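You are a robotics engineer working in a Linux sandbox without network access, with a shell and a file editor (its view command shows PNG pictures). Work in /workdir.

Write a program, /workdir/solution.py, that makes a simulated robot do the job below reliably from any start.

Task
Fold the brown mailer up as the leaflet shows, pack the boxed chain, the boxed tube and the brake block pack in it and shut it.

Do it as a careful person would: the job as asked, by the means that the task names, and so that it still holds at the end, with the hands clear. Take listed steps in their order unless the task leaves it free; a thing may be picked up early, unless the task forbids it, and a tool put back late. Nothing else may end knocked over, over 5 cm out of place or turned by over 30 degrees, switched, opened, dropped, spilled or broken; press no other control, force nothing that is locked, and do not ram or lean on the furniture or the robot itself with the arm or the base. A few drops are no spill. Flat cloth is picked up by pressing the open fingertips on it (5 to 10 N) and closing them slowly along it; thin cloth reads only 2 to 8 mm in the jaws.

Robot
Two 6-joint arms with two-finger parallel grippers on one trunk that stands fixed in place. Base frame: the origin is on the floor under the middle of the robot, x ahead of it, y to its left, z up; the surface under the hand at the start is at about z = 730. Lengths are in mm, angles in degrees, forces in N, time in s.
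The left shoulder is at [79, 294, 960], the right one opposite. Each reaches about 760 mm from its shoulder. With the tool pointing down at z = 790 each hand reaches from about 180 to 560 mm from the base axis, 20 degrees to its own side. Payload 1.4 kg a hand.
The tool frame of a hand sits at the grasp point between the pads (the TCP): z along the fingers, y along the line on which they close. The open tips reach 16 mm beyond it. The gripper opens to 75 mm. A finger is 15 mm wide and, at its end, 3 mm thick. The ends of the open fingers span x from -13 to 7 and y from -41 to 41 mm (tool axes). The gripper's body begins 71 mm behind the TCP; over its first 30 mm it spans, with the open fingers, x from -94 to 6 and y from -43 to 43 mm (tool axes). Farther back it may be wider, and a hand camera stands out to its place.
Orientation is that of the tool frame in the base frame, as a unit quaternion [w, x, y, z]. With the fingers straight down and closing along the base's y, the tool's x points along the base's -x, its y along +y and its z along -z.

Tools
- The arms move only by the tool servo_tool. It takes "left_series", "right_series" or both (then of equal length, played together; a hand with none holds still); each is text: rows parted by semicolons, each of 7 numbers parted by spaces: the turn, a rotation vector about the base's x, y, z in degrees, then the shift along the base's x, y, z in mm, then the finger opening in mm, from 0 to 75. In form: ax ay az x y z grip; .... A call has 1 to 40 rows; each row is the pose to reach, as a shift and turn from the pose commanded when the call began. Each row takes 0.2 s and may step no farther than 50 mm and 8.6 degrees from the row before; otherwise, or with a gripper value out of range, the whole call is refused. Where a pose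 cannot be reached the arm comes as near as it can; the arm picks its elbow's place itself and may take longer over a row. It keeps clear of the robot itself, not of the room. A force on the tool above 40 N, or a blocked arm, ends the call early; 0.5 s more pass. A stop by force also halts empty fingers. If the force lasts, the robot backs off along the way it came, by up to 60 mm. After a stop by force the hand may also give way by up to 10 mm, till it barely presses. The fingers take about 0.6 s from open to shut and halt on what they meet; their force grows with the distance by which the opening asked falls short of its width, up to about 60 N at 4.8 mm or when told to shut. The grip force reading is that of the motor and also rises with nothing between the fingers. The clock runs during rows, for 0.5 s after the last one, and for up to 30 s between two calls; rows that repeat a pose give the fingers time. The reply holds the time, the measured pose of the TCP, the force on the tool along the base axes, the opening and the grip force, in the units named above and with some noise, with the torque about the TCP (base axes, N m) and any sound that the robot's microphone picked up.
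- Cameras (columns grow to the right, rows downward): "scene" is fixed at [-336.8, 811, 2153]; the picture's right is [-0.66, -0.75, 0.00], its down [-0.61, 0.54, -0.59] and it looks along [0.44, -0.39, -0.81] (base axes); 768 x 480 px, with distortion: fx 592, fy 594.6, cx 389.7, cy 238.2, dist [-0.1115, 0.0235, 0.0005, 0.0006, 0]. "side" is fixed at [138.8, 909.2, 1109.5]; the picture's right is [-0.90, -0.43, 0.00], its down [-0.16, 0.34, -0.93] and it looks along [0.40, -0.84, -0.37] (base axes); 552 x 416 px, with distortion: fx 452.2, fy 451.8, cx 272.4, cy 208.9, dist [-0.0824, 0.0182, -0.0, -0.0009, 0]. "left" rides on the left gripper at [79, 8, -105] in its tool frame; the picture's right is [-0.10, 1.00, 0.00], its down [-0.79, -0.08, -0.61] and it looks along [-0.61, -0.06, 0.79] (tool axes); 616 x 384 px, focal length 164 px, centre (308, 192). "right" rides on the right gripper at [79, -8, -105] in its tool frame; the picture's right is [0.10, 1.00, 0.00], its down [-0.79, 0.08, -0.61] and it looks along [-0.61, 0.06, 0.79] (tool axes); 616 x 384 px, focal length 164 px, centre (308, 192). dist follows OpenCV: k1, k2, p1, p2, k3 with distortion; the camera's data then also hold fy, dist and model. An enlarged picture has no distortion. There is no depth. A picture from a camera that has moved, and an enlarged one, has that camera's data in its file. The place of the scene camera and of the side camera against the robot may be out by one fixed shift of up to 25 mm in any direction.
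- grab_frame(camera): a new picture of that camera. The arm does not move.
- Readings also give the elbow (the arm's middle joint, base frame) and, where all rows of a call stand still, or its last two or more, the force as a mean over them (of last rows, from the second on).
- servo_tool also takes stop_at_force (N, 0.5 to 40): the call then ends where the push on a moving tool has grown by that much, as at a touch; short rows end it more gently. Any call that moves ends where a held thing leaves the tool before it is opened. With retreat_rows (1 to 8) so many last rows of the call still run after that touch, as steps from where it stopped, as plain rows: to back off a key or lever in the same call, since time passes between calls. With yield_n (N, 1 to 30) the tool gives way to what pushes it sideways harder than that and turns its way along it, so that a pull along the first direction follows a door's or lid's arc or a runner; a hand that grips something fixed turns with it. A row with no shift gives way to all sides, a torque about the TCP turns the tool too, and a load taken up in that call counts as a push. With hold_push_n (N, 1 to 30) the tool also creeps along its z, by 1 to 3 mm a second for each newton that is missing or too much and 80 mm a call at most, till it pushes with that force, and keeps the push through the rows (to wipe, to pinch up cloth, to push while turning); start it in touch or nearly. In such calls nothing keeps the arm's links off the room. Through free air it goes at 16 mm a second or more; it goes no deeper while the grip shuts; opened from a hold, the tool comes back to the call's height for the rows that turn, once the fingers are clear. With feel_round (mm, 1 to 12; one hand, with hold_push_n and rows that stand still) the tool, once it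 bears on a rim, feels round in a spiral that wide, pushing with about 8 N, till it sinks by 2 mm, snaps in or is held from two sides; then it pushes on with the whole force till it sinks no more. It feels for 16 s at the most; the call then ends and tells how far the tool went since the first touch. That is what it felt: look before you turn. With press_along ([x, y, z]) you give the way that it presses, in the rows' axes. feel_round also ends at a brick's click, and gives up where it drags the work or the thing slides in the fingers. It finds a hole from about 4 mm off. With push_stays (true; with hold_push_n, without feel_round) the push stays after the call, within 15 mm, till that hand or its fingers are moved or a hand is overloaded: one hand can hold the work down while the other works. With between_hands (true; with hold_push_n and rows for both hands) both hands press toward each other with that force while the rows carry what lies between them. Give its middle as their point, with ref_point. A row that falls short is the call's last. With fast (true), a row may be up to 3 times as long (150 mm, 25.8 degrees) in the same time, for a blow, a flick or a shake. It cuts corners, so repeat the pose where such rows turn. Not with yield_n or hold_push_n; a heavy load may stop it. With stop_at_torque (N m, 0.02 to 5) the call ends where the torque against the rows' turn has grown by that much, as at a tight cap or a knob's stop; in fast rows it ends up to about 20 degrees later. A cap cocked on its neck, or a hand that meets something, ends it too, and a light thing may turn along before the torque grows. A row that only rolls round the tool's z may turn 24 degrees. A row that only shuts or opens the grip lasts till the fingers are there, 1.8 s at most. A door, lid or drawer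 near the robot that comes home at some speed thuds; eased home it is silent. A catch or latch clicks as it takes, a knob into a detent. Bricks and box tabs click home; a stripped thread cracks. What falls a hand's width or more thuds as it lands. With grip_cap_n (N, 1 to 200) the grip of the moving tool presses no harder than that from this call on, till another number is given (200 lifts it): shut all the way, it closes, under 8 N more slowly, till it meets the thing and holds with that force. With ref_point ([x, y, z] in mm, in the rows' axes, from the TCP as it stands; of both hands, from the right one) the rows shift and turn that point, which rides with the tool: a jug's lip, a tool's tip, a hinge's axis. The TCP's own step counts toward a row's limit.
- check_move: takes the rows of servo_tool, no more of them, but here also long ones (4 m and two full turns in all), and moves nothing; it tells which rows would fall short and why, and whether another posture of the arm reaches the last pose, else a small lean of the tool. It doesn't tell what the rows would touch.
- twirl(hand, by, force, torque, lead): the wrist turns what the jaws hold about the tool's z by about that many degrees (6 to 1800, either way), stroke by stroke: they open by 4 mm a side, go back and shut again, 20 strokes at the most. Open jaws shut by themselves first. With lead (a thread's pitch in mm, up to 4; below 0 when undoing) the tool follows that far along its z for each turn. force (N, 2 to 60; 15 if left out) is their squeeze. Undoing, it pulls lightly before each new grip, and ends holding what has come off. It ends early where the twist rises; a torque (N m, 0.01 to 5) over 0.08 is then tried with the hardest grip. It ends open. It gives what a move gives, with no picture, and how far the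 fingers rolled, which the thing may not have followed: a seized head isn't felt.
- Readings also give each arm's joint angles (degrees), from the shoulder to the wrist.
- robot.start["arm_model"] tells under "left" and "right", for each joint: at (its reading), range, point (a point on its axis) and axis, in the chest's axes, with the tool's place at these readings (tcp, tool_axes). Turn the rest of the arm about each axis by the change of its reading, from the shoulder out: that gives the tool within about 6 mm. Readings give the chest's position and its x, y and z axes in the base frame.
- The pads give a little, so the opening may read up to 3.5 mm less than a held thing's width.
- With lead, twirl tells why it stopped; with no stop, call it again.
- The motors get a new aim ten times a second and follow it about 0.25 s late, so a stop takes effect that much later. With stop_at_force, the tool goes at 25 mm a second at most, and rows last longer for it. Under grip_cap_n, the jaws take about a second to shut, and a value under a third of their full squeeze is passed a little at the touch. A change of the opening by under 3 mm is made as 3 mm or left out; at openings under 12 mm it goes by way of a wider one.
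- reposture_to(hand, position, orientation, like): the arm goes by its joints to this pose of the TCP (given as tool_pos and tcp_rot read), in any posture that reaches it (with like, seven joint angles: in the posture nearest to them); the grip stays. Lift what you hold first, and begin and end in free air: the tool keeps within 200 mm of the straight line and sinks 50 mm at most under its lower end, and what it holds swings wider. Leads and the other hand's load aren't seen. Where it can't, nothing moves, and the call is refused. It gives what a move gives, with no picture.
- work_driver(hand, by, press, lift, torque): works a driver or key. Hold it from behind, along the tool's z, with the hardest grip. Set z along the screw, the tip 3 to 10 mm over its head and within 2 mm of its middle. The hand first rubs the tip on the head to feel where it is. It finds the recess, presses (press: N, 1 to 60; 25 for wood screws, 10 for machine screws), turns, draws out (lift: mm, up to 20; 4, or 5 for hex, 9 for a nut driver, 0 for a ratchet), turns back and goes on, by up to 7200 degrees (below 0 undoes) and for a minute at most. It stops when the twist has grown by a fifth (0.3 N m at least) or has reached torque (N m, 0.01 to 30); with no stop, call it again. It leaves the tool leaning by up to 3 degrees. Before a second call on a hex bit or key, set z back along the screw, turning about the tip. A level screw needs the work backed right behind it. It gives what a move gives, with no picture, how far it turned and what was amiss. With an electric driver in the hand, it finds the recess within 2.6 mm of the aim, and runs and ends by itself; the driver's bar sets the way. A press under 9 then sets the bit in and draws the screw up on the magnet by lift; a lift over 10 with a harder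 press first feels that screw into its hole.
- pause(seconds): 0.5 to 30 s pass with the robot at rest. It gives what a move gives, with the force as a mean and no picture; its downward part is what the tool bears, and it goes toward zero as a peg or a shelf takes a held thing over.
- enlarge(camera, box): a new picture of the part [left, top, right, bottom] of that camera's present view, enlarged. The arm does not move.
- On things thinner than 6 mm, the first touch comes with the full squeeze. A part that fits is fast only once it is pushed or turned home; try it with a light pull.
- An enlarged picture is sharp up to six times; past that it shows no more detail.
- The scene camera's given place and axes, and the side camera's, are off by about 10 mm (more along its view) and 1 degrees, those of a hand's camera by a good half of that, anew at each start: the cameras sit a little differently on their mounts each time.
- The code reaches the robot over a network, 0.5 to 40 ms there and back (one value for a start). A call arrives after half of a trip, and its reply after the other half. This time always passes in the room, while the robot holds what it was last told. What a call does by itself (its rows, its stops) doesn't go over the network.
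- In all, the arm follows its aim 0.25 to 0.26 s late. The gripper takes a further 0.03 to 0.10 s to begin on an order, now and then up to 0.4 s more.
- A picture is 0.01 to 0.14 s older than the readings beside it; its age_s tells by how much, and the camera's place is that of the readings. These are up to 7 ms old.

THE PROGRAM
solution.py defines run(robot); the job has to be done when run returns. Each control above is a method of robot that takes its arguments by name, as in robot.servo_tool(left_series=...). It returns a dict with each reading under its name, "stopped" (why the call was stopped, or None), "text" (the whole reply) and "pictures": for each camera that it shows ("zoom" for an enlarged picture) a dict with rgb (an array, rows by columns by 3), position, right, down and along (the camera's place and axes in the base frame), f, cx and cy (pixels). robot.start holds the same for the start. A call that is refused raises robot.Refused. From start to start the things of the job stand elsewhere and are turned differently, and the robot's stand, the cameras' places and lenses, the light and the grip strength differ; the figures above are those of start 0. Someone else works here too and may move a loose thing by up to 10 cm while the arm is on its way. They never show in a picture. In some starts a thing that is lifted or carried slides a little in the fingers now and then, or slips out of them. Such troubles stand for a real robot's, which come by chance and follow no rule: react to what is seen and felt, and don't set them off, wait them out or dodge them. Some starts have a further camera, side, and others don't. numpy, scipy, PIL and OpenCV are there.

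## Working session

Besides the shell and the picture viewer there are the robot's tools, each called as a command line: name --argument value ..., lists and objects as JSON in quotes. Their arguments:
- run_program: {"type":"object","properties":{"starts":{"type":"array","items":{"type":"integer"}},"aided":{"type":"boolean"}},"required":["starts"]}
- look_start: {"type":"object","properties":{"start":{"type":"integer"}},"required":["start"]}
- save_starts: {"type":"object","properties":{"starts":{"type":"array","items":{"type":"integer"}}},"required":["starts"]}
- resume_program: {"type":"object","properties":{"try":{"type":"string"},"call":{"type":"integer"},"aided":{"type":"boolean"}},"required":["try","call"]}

Start 0 reads:
time: 0.0
left_tool_pos: [345.9, 195.6, 943.5]
left_tcp_rot: [0.005, 0.004, 1.0, 0.004]
left_force: [-1.2, 0.2, -0.5]
left_torque: [-0.01, 0.01, -0.03]
left_width: 75.0
left_grasp_force: 0.0
left_joint angles: [17.9, 16.1, 0.0, 94.3, 69.1, 90.6, 17.4]
left_elbow: [149.1, 271.2, 1214.0]
right_tool_pos: [366.3, -147.0, 944.6]
right_tcp_rot: [0.002, -0.005, 1.0, 0.005]
right_force: [-0.7, -0.1, -0.5]
right_torque: [-0.01, 0.01, -0.01]
right_width: 75.0
right_grasp_force: 0.1
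right_joint angles: [23.4, 24.4, 0.0, 83.0, 72.2, 89.5, 22.9]
right_elbow: [178.0, -249.1, 1201.0]
chest position: [-0.0, -0.1, 960.0]
chest axes: [[1.0, 0.0, 0.0], [0.0, 1.0, 0.0], [0.0, 0.0, 1.0]]
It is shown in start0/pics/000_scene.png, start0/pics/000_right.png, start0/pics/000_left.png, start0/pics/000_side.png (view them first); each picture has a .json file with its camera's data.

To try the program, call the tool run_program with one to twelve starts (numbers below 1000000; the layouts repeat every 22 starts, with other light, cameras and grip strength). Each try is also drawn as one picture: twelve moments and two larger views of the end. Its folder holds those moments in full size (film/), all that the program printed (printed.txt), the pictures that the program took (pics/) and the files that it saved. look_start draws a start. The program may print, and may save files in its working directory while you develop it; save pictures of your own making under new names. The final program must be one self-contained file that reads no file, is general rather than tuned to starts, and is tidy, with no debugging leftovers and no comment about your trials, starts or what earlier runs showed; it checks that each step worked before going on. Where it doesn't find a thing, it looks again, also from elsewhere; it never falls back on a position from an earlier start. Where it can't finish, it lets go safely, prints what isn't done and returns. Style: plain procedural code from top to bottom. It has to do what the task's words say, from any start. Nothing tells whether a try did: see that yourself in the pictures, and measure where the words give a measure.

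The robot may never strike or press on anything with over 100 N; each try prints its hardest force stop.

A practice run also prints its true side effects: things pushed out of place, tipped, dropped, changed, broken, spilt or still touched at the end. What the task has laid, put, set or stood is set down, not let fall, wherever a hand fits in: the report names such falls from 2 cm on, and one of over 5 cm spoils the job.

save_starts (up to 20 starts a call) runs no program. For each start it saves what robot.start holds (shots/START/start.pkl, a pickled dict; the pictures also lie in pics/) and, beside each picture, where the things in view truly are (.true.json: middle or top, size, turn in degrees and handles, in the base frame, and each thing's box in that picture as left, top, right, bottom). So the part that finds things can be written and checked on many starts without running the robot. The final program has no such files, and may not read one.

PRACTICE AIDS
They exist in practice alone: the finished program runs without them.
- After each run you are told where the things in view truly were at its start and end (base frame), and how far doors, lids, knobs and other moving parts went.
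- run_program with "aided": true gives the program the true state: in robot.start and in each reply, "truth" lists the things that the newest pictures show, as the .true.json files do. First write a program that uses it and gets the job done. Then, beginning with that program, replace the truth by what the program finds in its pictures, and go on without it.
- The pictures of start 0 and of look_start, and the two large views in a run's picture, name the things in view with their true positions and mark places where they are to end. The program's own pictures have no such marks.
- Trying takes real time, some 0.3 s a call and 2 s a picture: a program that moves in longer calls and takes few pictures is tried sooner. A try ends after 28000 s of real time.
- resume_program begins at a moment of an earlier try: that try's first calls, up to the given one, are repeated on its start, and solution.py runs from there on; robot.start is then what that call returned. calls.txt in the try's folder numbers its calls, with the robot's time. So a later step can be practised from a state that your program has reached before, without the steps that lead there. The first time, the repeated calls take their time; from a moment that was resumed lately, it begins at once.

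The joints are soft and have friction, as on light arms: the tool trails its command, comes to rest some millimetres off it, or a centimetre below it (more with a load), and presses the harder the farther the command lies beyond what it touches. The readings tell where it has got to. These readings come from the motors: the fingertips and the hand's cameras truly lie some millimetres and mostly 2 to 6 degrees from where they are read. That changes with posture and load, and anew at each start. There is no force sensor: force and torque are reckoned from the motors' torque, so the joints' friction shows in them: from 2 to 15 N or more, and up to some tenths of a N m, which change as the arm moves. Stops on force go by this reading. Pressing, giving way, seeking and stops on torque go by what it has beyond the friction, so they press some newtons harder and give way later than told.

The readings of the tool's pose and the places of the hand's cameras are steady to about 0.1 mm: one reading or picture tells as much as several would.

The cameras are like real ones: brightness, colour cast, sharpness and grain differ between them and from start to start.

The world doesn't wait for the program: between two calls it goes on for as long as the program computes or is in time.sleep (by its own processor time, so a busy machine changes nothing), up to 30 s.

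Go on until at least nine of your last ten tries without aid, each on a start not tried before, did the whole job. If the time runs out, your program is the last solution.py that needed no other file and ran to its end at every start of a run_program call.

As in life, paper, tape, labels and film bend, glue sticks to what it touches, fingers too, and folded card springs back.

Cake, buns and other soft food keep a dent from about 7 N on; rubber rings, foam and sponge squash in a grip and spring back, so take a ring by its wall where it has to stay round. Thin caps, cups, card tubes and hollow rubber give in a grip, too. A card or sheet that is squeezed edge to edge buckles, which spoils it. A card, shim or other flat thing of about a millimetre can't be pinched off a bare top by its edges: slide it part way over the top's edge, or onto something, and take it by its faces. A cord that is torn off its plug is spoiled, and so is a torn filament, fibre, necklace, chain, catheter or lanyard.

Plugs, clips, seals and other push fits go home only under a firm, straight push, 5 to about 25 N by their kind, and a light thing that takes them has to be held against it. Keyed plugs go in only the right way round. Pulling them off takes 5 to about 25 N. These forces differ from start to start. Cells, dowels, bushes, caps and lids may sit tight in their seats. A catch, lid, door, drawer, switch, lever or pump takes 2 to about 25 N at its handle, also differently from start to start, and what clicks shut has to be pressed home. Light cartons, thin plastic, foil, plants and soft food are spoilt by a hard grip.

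```bash
cd /workdir; ls -laR . | head -60; cat start0/pics/*.json; nproc; free -g
```

```text
.:
total 16
drwxr-xr-x  4 agent agent 4096 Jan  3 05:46 .
drwxr-xr-x 22 root  root  4096 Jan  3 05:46 ..
drwxr-xr-x  2 agent agent 4096 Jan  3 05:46 pics
drwxr-xr-x  3 agent agent 4096 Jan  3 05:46 start0

./pics:
total 8
drwxr-xr-x 2 agent agent 4096 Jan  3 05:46 .
drwxr-xr-x 4 agent agent 4096 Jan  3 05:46 ..

./start0:
total 12
drwxr-xr-x 3 agent agent 4096 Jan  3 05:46 .
drwxr-xr-x 4 agent agent 4096 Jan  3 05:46 ..
drwxr-xr-x 2 agent agent 4096 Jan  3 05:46 pics

./start0/pics:
total 1536
drwxr-xr-x 2 agent agent   4096 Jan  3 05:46 .
drwxr-xr-x 3 agent agent   4096 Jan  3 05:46 ..
-rw-r--r-- 1 agent agent    197 Jan  1  1970 000_left.json
-rw-r--r-- 1 agent agent 353196 Jan  1  1970 000_left.png
-rw-r--r-- 1 agent agent    195 Jan  1  1970 000_right.json
-rw-r--r-- 1 agent agent 374017 Jan  1  1970 000_right.png
-rw-r--r-- 1 agent agent    276 Jan  1  1970 000_scene.json
-rw-r--r-- 1 agent agent 506296 Jan  1  1970 000_scene.png
-rw-r--r-- 1 agent agent    272 Jan  1  1970 000_side.json
-rw-r--r-- 1 agent agent 306429 Jan  1  1970 000_side.png
{"position": [264.6, 203.8, 1046.5], "right": [0.1059, 0.9943, 0.0075], "down": [0.7797, -0.0878, 0.6201], "along": [0.6172, -0.0598, -0.7846], "f": 163.6, "cx": 308.0, "cy": 192.0, "age_s": 0.025}{"position": [286.8, -157.6, 1048.1], "right": [-0.1087, 0.994, 0.0097], "down": [0.7837, 0.0797, 0.616], "along": [0.6116, 0.0745, -0.7877], "f": 163.6, "cx": 308.0, "cy": 192.0, "age_s": 0.042}{"position": [-336.8, 811.0, 2153.0], "right": [-0.6643, -0.7475, 0.0], "down": [-0.6052, 0.5378, -0.5869], "along": [0.4387, -0.3899, -0.8097], "f": 592.0, "cx": 389.7, "cy": 238.2, "fy": 594.6, "dist": [-0.1115, 0.0235, 0.0005, 0.0006, 0], "model":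 "radial", "age_s": 0.059}{"position": [138.8, 909.2, 1109.5], "right": [-0.9028, -0.4301, 0.0], "down": [-0.1604, 0.3368, -0.9278], "along": [0.399, -0.8376, -0.373], "f": 452.2, "cx": 272.4, "cy": 208.9, "fy": 451.8, "dist": [-0.0824, 0.0182, -0.0, -0.0009, 0], "model": "radial", "age_s": 0.036}2
               total        used        free      shared  buff/cache   available
Mem:               3           0           3           0           0           3
Swap:              0           0           0
```

View /workdir/start0/pics/000_scene.png

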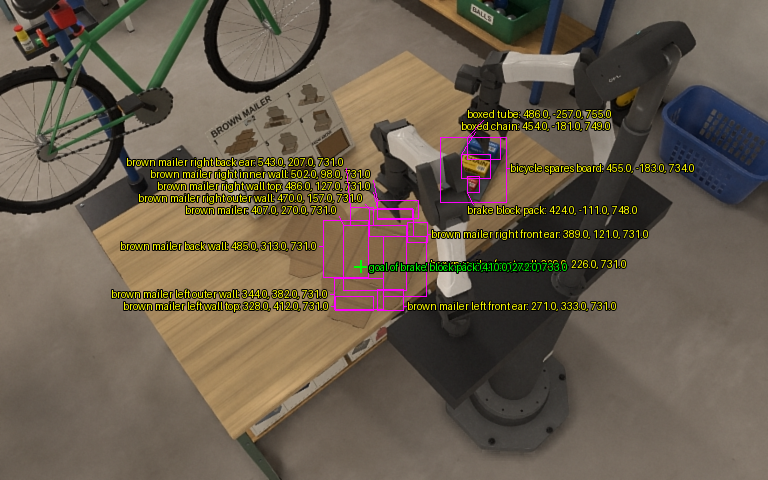

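View /workdir/start0/pics/000_right.png

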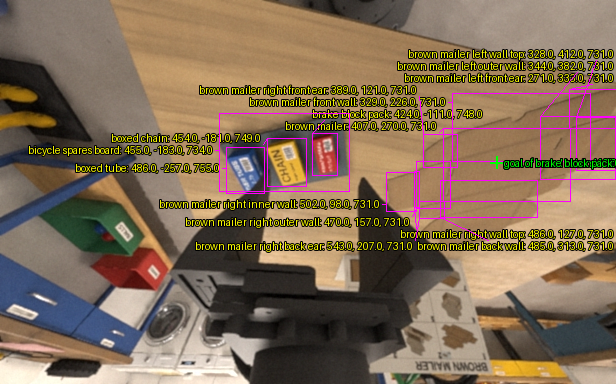

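View /workdir/start0/pics/000_left.png

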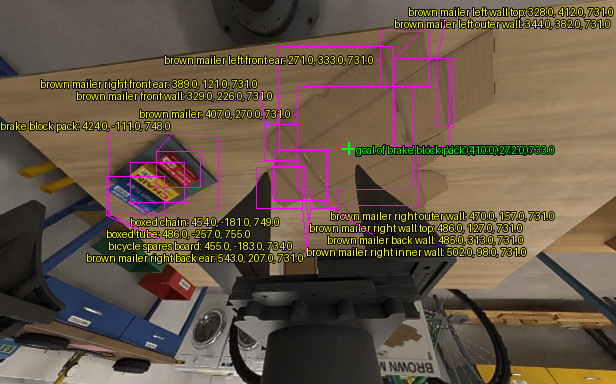

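View /workdir/start0/pics/000_side.png

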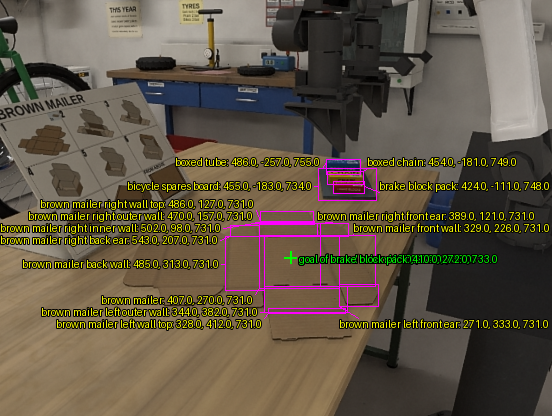

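save_starts --starts '[0,1,2,3,4,5,6,7,8,9,10,11,12,13,14,15,16,17,18,19]'

```text
shots/0: start.pkl, pics/000_scene.true.json, pics/000_right.true.json, pics/000_left.true.json, pics/000_side.true.json
shots/1: start.pkl, pics/000_scene.true.json, pics/000_right.true.json, pics/000_left.true.json, pics/000_side.true.json
shots/2: start.pkl, pics/000_scene.true.json, pics/000_right.true.json, pics/000_left.true.json, pics/000_side.true.json
shots/3: start.pkl, pics/000_scene.true.json, pics/000_right.true.json, pics/000_left.true.json, pics/000_side.true.json
shots/4: start.pkl, pics/000_scene.true.json, pics/000_right.true.json, pics/000_left.true.json, pics/000_side.true.json
shots/5: start.pkl, pics/000_scene.true.json, pics/000_right.true.json, pics/000_left.true.json, pics/000_side.true.json
shots/6: start.pkl, pics/000_scene.true.json, pics/000_right.true.json, pics/000_left.true.json, pics/000_side.true.json
shots/7: start.pkl, pics/000_scene.true.json, pics/000_right.true.json, pics/000_left.true.json, pics/000_side.true.json
shots/8: start.pkl, pics/000_scene.true.json, pics/000_right.true.json, pics/000_left.true.json, pics/000_side.true.json
shots/9: start.pkl, pics/000_scene.true.json, pics/000_right.true.json, pics/000_left.true.json, pics/000_side.true.json
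shots/10: start.pkl, pics/000_scene.true.json, pics/000_right.true.json, pics/000_left.true.json, pics/000_side.true.json
shots/11: start.pkl, pics/000_scene.true.json, pics/000_right.true.json, pics/000_left.true.json, pics/000_side.true.json
shots/12: start.pkl, pics/000_scene.true.json, pics/000_right.true.json, pics/000_left.true.json, pics/000_side.true.json
shots/13: start.pkl, pics/000_scene.true.json, pics/000_right.true.json, pics/000_left.true.json, pics/000_side.true.json
shots/14: start.pkl, pics/000_scene.true.json, pics/000_right.true.json, pics/000_left.true.json, pics/000_side.true.json
shots/15: start.pkl, pics/000_scene.true.json, pics/000_right.true.json, pics/000_left.true.json, pics/000_side.true.json
shots/16: start.pkl, pics/000_scene.true.json, pics/000_right.true.json, pics/000_left.true.json, pics/000_side.true.json
shots/17: start.pkl, pics/000_scene.true.json, pics/000_right.true.json, pics/000_left.true.json, pics/000_side.true.json
shots/18: start.pkl, pics/000_scene.true.json, pics/000_right.true.json, pics/000_left.true.json, pics/000_side.true.json
shots/19: start.pkl, pics/000_scene.true.json, pics/000_right.true.json, pics/000_left.true.json, pics/000_side.true.json
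```

```bash
cd /workdir; cat > solution.py <<'EOF'
import numpy as np, pickle
from PIL import Image
def run(robot):
    s=robot.start
    print(s.keys())
    print(s['text'])
    print(s.get('arm_model'))
    print(s.get('truth'))
    for n,(c,b) in enumerate([("scene",[200,65,365,185]),("side",[0,70,200,220]),("scene",[240,170,450,340]),("side",[110,190,400,350]),("side",[0,90,100,165]),("side",[70,85,170,160]),("side",[20,135,120,210]),("side",[90,125,190,200])]):
        r=robot.enlarge(camera=c,box=b)
        p=r['pictures']['zoom']
        print({k:v for k,v in p.items() if k!='rgb'},p['rgb'].shape)
        Image.fromarray(p['rgb']).save(f'z{n}.png')
    print(dir(robot))
EOF
```

```text
(no output)
```

run_program --starts '[0]' --aided true

```text
start 0: the program ran to its end; ended at 2 s after 8 calls; force stops 0; side effects: none; picture: runs/002_start0/film.png
truly, at the start (base frame, mm): brown mailer middle [407.0, 270.0, 731.0], turned -61.0 degrees; boxed chain middle [454.0, -181.0, 749.0], turned -156.0 degrees; brown mailer inside top [410.0, 272.0, 733.0], turned -61.0 degrees; boxed tube middle [486.0, -257.0, 755.0], turned -159.0 degrees; brake block pack middle [424.0, -111.0, 748.0], turned -157.0 degrees; brown mailer front wall middle [329.0, 226.0, 731.0], turned to 0.0 degrees (shut 90.0, open 0.0); brown mailer right front ear middle [389.0, 121.0, 731.0], turned to -0.0 degrees (shut 90.0, open 0.0); bicycle spares board middle [455.0, -183.0, 734.0], turned -157.0 degrees; brown mailer right outer wall middle [470.0, 157.0, 731.0], turned to -0.0 degrees (shut 90.0, open 0.0); brown mailer left front ear middle [271.0, 333.0, 731.0], turned to -0.0 degrees (shut 90.0, open 0.0); brown mailer right wall top middle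 [486.0, 127.0, 731.0], turned to 0.0 degrees (shut 90.0, open 0.0); brown mailer back wall middle [485.0, 313.0, 731.0], turned to -0.0 degrees (shut 90.0, open 0.0); brown mailer right inner wall middle [502.0, 98.0, 731.0], turned to 0.0 degrees (shut 90.0, open 0.0); brown mailer left outer wall middle [344.0, 382.0, 731.0], turned to -0.0 degrees (shut 90.0, open 0.0); brown mailer right back ear middle [543.0, 207.0, 731.0], turned to 0.0 degrees (shut 90.0, open 0.0); brown mailer left wall top middle [328.0, 412.0, 731.0], turned to 0.0 degrees (shut 90.0, open 0.0)
truly, at the end (base frame, mm): brown mailer middle [407.0, 270.0, 731.0], turned -61.0 degrees; boxed chain middle [454.0, -181.0, 749.0], turned -156.0 degrees; brown mailer inside top [410.0, 272.0, 733.0], turned -61.0 degrees; boxed tube middle [486.0, -257.0, 755.0], turned -159.0 degrees; brake block pack middle [424.0, -111.0, 748.0], turned -157.0 degrees; brown mailer front wall middle [329.0, 226.0, 731.0], turned to 0.0 degrees (shut 90.0, open 0.0); brown mailer right front ear middle [389.0, 121.0, 731.0], turned to -0.0 degrees (shut 90.0, open 0.0); bicycle spares board middle [455.0, -183.0, 734.0], turned -157.0 degrees; brown mailer right outer wall middle [470.0, 157.0, 731.0], turned to -0.0 degrees (shut 90.0, open 0.0); brown mailer left front ear middle [271.0, 333.0, 731.0], turned to -0.0 degrees (shut 90.0, open 0.0); brown mailer right wall top middle [486.0, 127.0, 731.0], turned to 0.0 degrees (shut 90.0, open 0.0); brown mailer back wall middle [485.0, 313.0, 731.0], turned to -0.0 degrees (shut 90.0, open 0.0); brown mailer right inner wall middle [502.0, 98.0, 731.0], turned to 0.0 degrees (shut 90.0, open 0.0); brown mailer left outer wall middle [344.0, 382.0, 731.0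], turned to -0.0 degrees (shut 90.0, open 0.0); brown mailer right back ear middle [543.0, 207.0, 731.0], turned to 0.0 degrees (shut 90.0, open 0.0); brown mailer left wall top middle [328.0, 412.0, 731.0], turned to 0.0 degrees (shut 90.0, open 0.0)
truly, parts that move: brown mailer front wall turns from 90 (shut) to 0 (open) degrees: 0 at the start, 0 to 0 on the way, 0 at the end; brown mailer right front ear turns from 90 (shut) to 0 (open) degrees: -0 at the start, -0 to -0 on the way, -0 at the end; brown mailer right outer wall turns from 90 (shut) to 0 (open) degrees: -0 at the start, -0 to -0 on the way, -0 at the end; brown mailer left front ear turns from 90 (shut) to 0 (open) degrees: -0 at the start, -0 to -0 on the way, -0 at the end; brown mailer right wall top turns from 90 (shut) to 0 (open) degrees: 0 at the start, 0 to 0 on the way, 0 at the end; brown mailer back wall turns from 90 (shut) to 0 (open) degrees: -0 at the start, -0 to -0 on the way, -0 at the end; brown mailer right inner wall turns from 90 (shut) to 0 (open) degrees: 0 at the start, 0 to 0 on the way, 0 at the end; brown mailer left outer wall turns from 90 (shut) to 0 (open) degrees: -0 at the start, -0 to -0 on the way, -0 at the end
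ut_open': [90.0, 0.0]}]
{'position': array([-336.8,  811. , 2153. ]), 'right': array([-0.6643, -0.7475,  0.    ]), 'down': array([-0.6052,  0.5378, -0.5869]), 'along': array([ 0.4387, -0.3899, -0.8097]), 'f': 2304.9, 'cx': 809.7, 'cy': 686.3, 'age_s': 0.063} (480, 768, 3)
{'position': array([ 138.8,  909.2, 1109.5]), 'right': array([-0.9028, -0.4301,  0.    ]), 'down': array([-0.1604,  0.3368, -0.9278]), 'along': array([ 0.399 , -0.8376, -0.373 ]), 'f': 1191.5, 'cx': 743.0, 'cy': 383.2, 'age_s': 0.053} (417, 552, 3)
{'position': array([-336.8,  811. , 2153. ]), 'right': array([-0.6643, -0.7475,  0.    ]), 'down': array([-0.6052,  0.5378, -0.5869]), 'along': array([ 0.4387, -0.3899, -0.8097]), 'f': 1662.2, 'cx': 511.3, 'cy': 192.3, 'age_s': 0.093} (480, 768, 3)
{'position': array([ 138.8,  909.2, 1109.5]), 'right': array([-0.9028, -0.4301,  0.    ]), 'down': array([-0.1604,  0.3368, -0.9278]), 'along': array([ 0.399 , -0.8376, -0.373 ]), 'f': 846.5, 'cx': 309.2, 'cy': 91.8, 'age_s': 0.036} (417, 552, 3)
{'position': array([ 138.8,  909.2, 1109.5]), 'right': array([-0.9028, -0.4301,  0.    ]), 'down': array([-0.1604,  0.3368, -0.9278]), 'along': array([ 0.399 , -0.8376, -0.373 ]), 'f': 2331.2, 'cx': 1451.1, 'cy': 640.4, 'age_s': 0.083} (417, 552, 3)
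{'position': array([ 138.8,  909.2, 1109.5]), 'right': array([-0.9028, -0.4301,  0.    ]), 'down': array([-0.1604,  0.3368, -0.9278]), 'along': array([ 0.399 , -0.8376, -0.373 ]), 'f': 2404.7, 'cx': 1098.8, 'cy': 676.2, 'age_s': 0.043} (417, 552, 3)
{'position': array([ 138.8,  909.2, 1109.5]), 'right': array([-0.9028, -0.4301,  0.    ]), 'down': array([-0.1604,  0.3368, -0.9278]), 'along': array([ 0.399 , -0.8376, -0.373 ]), 'f': 2371.3, 'cx': 1357.8, 'cy': 404.5, 'age_s': 0.08} (417, 552, 3)
{'position': array([ 138.8,  909.2, 1109.5]), 'right': array([-0.9028, -0.4301,  0.    ]), 'down': array([-0.1604,  0.3368, -0.9278]), 'along': array([ 0.399 , -0.8376, -0.373 ]), 'f': 2435.1, 'cx': 996.7, 'cy': 462.2, 'age_s': 0.07} (417, 552, 3)
['Refused', '__class__', '__copy__', '__deepcopy__', '__delattr__', '__dict__', '__dir__', '__doc__', '__eq__', '__firstlineno__', '__format__', '__ge__', '__getattr__', '__getattribute__', '__getstate__', '__gt__', '__hash__', '__init__', '__init_subclass__', '__le__', '__lt__', '__module__', '__ne__', '__new__', '__reduce__', '__reduce_ex__', '__repr__', '__setattr__', '__sizeof__', '__static_attributes__', '__str__', '__subclasshook__', '__weakref__', '_answer', '_n', 'start']
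```

```bash
cd /workdir; ls -R runs/002_start0 | head -50; cat runs/002_start0/printed.txt | head -c 14000; cat runs/002_start0/calls.txt
```

```text
runs/002_start0:
calls.txt
film
film.png
pics
printed.txt
solution.py
z0.png
z1.png
z2.png
z3.png
z4.png
z5.png
z6.png
z7.png

runs/002_start0/film:
00_0s.png
01_0s.png
02_0s.png
03_0s.png
04_0s.png
05_0s.png
06_2s.png
07_2s.png
08_2s.png
09_2s.png
10_2s.png
11_2s.png

runs/002_start0/pics:
000_left.json
000_left.png
000_right.json
000_right.png
000_scene.json
000_scene.png
000_side.json
000_side.png
001_zoom.json
001_zoom.png
002_zoom.json
002_zoom.png
003_zoom.json
003_zoom.png
004_zoom.json
004_zoom.png
005_zoom.json
005_zoom.png
006_zoom.json
dict_keys(['stopped', 'text', 'time', 'left_tool_pos', 'left_tcp_rot', 'left_force', 'left_torque', 'left_width', 'left_grasp_force', 'left_joint angles', 'left_elbow', 'right_tool_pos', 'right_tcp_rot', 'right_force', 'right_torque', 'right_width', 'right_grasp_force', 'right_joint angles', 'right_elbow', 'chest position', 'chest axes', 'truth', 'pictures', 'arm_model'])
time: 0.0
left_tool_pos: [345.9, 195.6, 943.5]
left_tcp_rot: [0.005, 0.004, 1.0, 0.004]
left_force: [-1.2, 0.2, -0.5]
left_torque: [-0.01, 0.01, -0.03]
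left_width: 75.0
left_grasp_force: 0.0
left_joint angles: [17.9, 16.1, 0.0, 94.3, 69.1, 90.6, 17.4]
left_elbow: [149.1, 271.2, 1214.0]
right_tool_pos: [366.3, -147.0, 944.6]
right_tcp_rot: [0.002, -0.005, 1.0, 0.005]
right_force: [-0.7, -0.1, -0.5]
right_torque: [-0.01, 0.01, -0.01]
right_width: 75.0
right_grasp_force: 0.1
right_joint angles: [23.4, 24.4, 0.0, 83.0, 72.2, 89.5, 22.9]
right_elbow: [178.0, -249.1, 1201.0]
chest position: [-0.0, -0.1, 960.0]
chest axes: [[1.0, 0.0, 0.0], [0.0, 1.0, 0.0], [0.0, 0.0, 1.0]]
{'left': {'at': [17.9, 16.14, 0.0, 94.3, 69.1, 90.55, 17.36], 'range': [[-148.0, 173.0], [-88.0, 118.0], [0.0, 0.0], [2.0, 175.0], [-88.0, 88.0], [2.0, 178.0], [-118.0, 118.0]], 'point': [[60.0, 300.0, -40.9], [79.0, 293.8, 0.0], [79.0, 293.8, 0.0], [148.9, 271.3, 253.6], [387.3, 194.3, 224.2], [425.4, 182.0, 150.6], [388.2, 194.3, 114.9]], 'axis': [[0.0, 0.0, -1.0], [0.3074, 0.9516, 0.0], [0.0, 0.0, 0.0], [0.3074, 0.9516, 0.0], [0.3074, 0.9516, 0.0], [0.9515, -0.3074, 0.0079], [-0.0105, -0.0067, 0.9999]], 'slides': [False, False, False, False, False, False, False], 'tcp': [345.6, 195.6, -16.5], 'tool_axes': [[-0.9999, 0.0095, -0.0104], [0.0094, 0.9999, 0.0068], [0.0105, 0.0067, -0.9999]]}, 'right': {'at': [23.45, 24.36, 0.0, 82.99, 72.21, 89.53, 22.87], 'range': [[-148.0, 173.0], [-88.0, 118.0], [0.0, 0.0], [2.0, 175.0], [-88.0, 88.0], [2.0, 178.0], [-118.0, 118.0]], 'point': [[60.0, -300.0, -40.9], [78.3, -292.0, 0.0], [78.3, -292.0, 0.0], [178.2, -248.7, 240.5], [409.2, -148.5, 224.7], [445.9, -132.6, 151.0], [409.8, -147.9, 115.4]], 'axis': [[0.0, 0.0, 1.0], [-0.3979, 0.9174, 0.0], [0.0, 0.0, 0.0], [-0.3979, 0.9174, 0.0], [-0.3979, 0.9174, 0.0], [-0.9174, -0.3979, -0.0076], [0.0037, 0.0105, -0.9999]], 'slides': [False, False, False, False, False, False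, False], 'tcp': [366.3, -147.0, -15.7], 'tool_axes': [[-0.9999, -0.0101, -0.0038], [-0.0102, 0.9999, 0.0105], [0.0037, 0.0105, -0.9999]]}}
[{'name': 'brown mailer', 'centre': [407.0, 270.0, 731.0], 'size': [196.0, 118.0, 3.0], 'yaw': -61.0, 'tilt': 0, 'foot_top_z': [730.0, 733.0]}, {'name': 'boxed chain', 'centre': [454.0, -181.0, 749.0], 'size': [88.0, 52.0, 20.0], 'yaw': -156.0, 'tilt': 0, 'foot_top_z': [739.0, 759.0]}, {'name': 'brown mailer inside', 'top': [410.0, 272.0, 733.0], 'size': [152.0, 91.0], 'yaw': -61.0}, {'name': 'boxed tube', 'centre': [486.0, -257.0, 755.0], 'size': [92.0, 44.0, 32.0], 'yaw': -159.0, 'tilt': 0, 'foot_top_z': [739.0, 771.0]}, {'name': 'brake block pack', 'centre': [424.0, -111.0, 748.0], 'size': [74.0, 36.0, 18.0], 'yaw': -157.0, 'tilt': 0, 'foot_top_z': [739.0, 757.0]}, {'name': 'brown mailer front wall', 'centre': [329.0, 226.0, 731.0], 'moves': 'turns', 'axis': [-0.49, 0.87, 0.0], 'pivot': [355.0, 241.0, 731.0], 'now': 0.0, 'shut_open': [90.0, 0.0]}, {'name': 'brown mailer right front ear', 'centre': [389.0, 121.0, 731.0], 'handles': [[402.0, 105.0, 731.0]], 'moves': 'turns', 'axis': [-0.87, -0.49, 0.0], 'pivot': [374.0, 143.0, 731.0], 'now': -0.0, 'shut_open': [90.0, 0.0]}, {'name': 'bicycle spares board', 'centre': [455.0, -183.0, 734.0], 'size': [130.0, 240.0, 9.0], 'yaw': -157.0, 'tilt': 0, 'foot_top_z': [730.0, 739.0]}, {'name': 'brown mailer right outer wall', 'centre': [470.0, 157.0, 731.0], 'moves': 'turns', 'axis': [-0.87, -0.49, 0.0], 'pivot': [455.0, 184.0, 731.0], 'now': -0.0, 'shut_open': [90.0, 0.0]}, {'name': 'brown mailer left front ear', 'centre': [271.0, 333.0, 731.0], 'handles': [[264.0, 353.0, 731.0]], 'moves': 'turns', 'axis': [0.87, 0.49, 0.0], 'pivot': [282.0, 309.0, 731.0], 'now': -0.0, 'shut_open': [90.0, 0.0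]}, {'name': 'brown mailer right wall top', 'centre': [486.0, 127.0, 731.0], 'moves': 'turns', 'axis': [-0.87, -0.49, 0.0], 'pivot': [484.0, 130.0, 731.0], 'now': 0.0, 'shut_open': [90.0, 0.0]}, {'name': 'brown mailer back wall', 'centre': [485.0, 313.0, 731.0], 'moves': 'turns', 'axis': [0.49, -0.87, 0.0], 'pivot': [458.0, 298.0, 731.0], 'now': -0.0, 'shut_open': [90.0, 0.0]}, {'name': 'brown mailer right inner wall', 'centre': [502.0, 98.0, 731.0], 'handles': [[513.0, 79.0, 731.0]], 'moves': 'turns', 'axis': [-0.87, -0.49, 0.0], 'pivot': [488.0, 124.0, 731.0], 'now': 0.0, 'shut_open': [90.0, 0.0]}, {'name': 'brown mailer left outer wall', 'centre': [344.0, 382.0, 731.0], 'moves': 'turns', 'axis': [0.87, 0.49, 0.0], 'pivot': [359.0, 356.0, 731.0], 'now': -0.0, 'shut_open': [90.0, 0.0]}, {'name': 'brown mailer right back ear', 'centre': [543.0, 207.0, 731.0], 'handles': [[549.0, 187.0, 731.0]], 'moves': 'turns', 'axis': [-0.87, -0.49, 0.0], 'pivot': [532.0, 231.0, 731.0], 'now': 0.0, 'shut_open': [90.0, 0.0]}, {'name': 'brown mailer left wall top', 'centre': [328.0, 412.0, 731.0], 'moves': 'turns', 'axis': [0.87, 0.49, 0.0], 'pivot': [329.0, 409.0, 731.0], 'now': 0.0, 'shut_open': [90.0, 0.0]}]
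{'position': array([-336.8,  811. , 2153. ]), 'right': array([-0.6643, -0.7475,  0.    ]), 'down': array([-0.6052,  0.5378, -0.5869]), 'along': array([ 0.4387, -0.3899, -0.8097]), 'f': 2304.9, 'cx': 809.7, 'cy': 686.3, 'age_s': 0.063} (480, 768, 3)
{'position': array([ 138.8,  909.2, 1109.5]), 'right': array([-0.9028, -0.4301,  0.    ]), 'down': array([-0.1604,  0.3368, -0.9278]), 'along': array([ 0.399 , -0.8376, -0.373 ]), 'f': 1191.5, 'cx': 743.0, 'cy': 383.2, 'age_s': 0.053} (417, 552, 3)
{'position': array([-336.8,  811. , 2153. ]), 'right': array([-0.6643, -0.7475,  0.    ]), 'down': array([-0.6052,  0.5378, -0.5869]), 'along': array([ 0.4387, -0.3899, -0.8097]), 'f': 1662.2, 'cx': 511.3, 'cy': 192.3, 'age_s': 0.093} (480, 768, 3)
{'position': array([ 138.8,  909.2, 1109.5]), 'right': array([-0.9028, -0.4301,  0.    ]), 'down': array([-0.1604,  0.3368, -0.9278]), 'along': array([ 0.399 , -0.8376, -0.373 ]), 'f': 846.5, 'cx': 309.2, 'cy': 91.8, 'age_s': 0.036} (417, 552, 3)
{'position': array([ 138.8,  909.2, 1109.5]), 'right': array([-0.9028, -0.4301,  0.    ]), 'down': array([-0.1604,  0.3368, -0.9278]), 'along': array([ 0.399 , -0.8376, -0.373 ]), 'f': 2331.2, 'cx': 1451.1, 'cy': 640.4, 'age_s': 0.083} (417, 552, 3)
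{'position': array([ 138.8,  909.2, 1109.5]), 'right': array([-0.9028, -0.4301,  0.    ]), 'down': array([-0.1604,  0.3368, -0.9278]), 'along': array([ 0.399 , -0.8376, -0.373 ]), 'f': 2404.7, 'cx': 1098.8, 'cy': 676.2, 'age_s': 0.043} (417, 552, 3)
{'position': array([ 138.8,  909.2, 1109.5]), 'right': array([-0.9028, -0.4301,  0.    ]), 'down': array([-0.1604,  0.3368, -0.9278]), 'along': array([ 0.399 , -0.8376, -0.373 ]), 'f': 2371.3, 'cx': 1357.8, 'cy': 404.5, 'age_s': 0.08} (417, 552, 3)
{'position': array([ 138.8,  909.2, 1109.5]), 'right': array([-0.9028, -0.4301,  0.    ]), 'down': array([-0.1604,  0.3368, -0.9278]), 'along': array([ 0.399 , -0.8376, -0.373 ]), 'f': 2435.1, 'cx': 996.7, 'cy': 462.2, 'age_s': 0.07} (417, 552, 3)
['Refused', '__class__', '__copy__', '__deepcopy__', '__delattr__', '__dict__', '__dir__', '__doc__', '__eq__', '__firstlineno__', '__format__', '__ge__', '__getattr__', '__getattribute__', '__getstate__', '__gt__', '__hash__', '__init__', '__init_subclass__', '__le__', '__lt__', '__module__', '__ne__', '__new__', '__reduce__', '__reduce_ex__', '__repr__', '__setattr__', '__sizeof__', '__static_attributes__', '__str__', '__subclasshook__', '__weakref__', '_answer', '_n', 'start']
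1 0.1 s enlarge
2 0.3 s enlarge
3 0.5 s enlarge
4 0.8 s enlarge
5 1.0 s enlarge
6 1.1 s enlarge
7 1.3 s enlarge
8 1.5 s enlarge
```

View /workdir/runs/002_start0/z0.png

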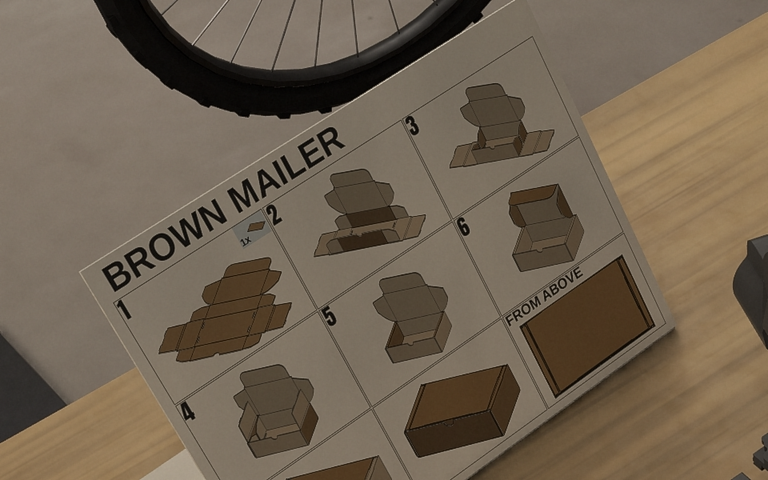

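View /workdir/runs/002_start0/z2.png

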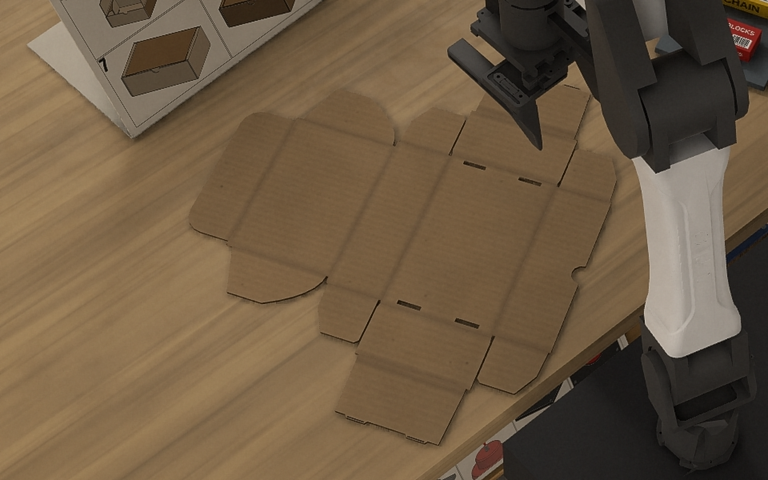

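View /workdir/runs/002_start0/z3.png

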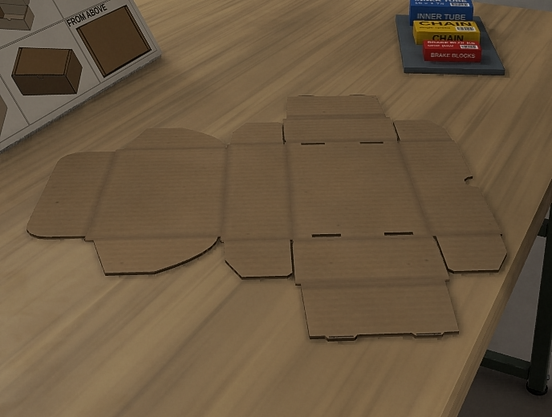

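```bash
cd /workdir; mkdir -p tools v; cat > tools/mont.py <<'EOF'
import sys
from PIL import Image, ImageDraw
# usage: mont.py out cols width files...
out=sys.argv[1]; cols=int(sys.argv[2]); w=int(sys.argv[3]); fs=sys.argv[4:]
ims=[Image.open(f).convert('RGB') for f in fs]
ims=[i.resize((w,int(i.height*w/i.width)),Image.LANCZOS) for i in ims]
h=max(i.height for i in ims); rows=(len(ims)+cols-1)//cols
M=Image.new('RGB',(cols*w,rows*h))
for k,i in enumerate(ims):
    d=ImageDraw.Draw(i); t='/'.join(fs[k].split('/')[-3:]); d.rectangle([0,0,6*len(t)+4,11],fill=(0,0,0)); d.text((2,0),t,fill=(255,255,0))
    M.paste(i,((k%cols)*w,(k//cols)*h))
M.save(out)
EOF
python3 tools/mont.py v/a.png 2 700 runs/002_start0/z[4-7].png
```

```text
(no output)
```

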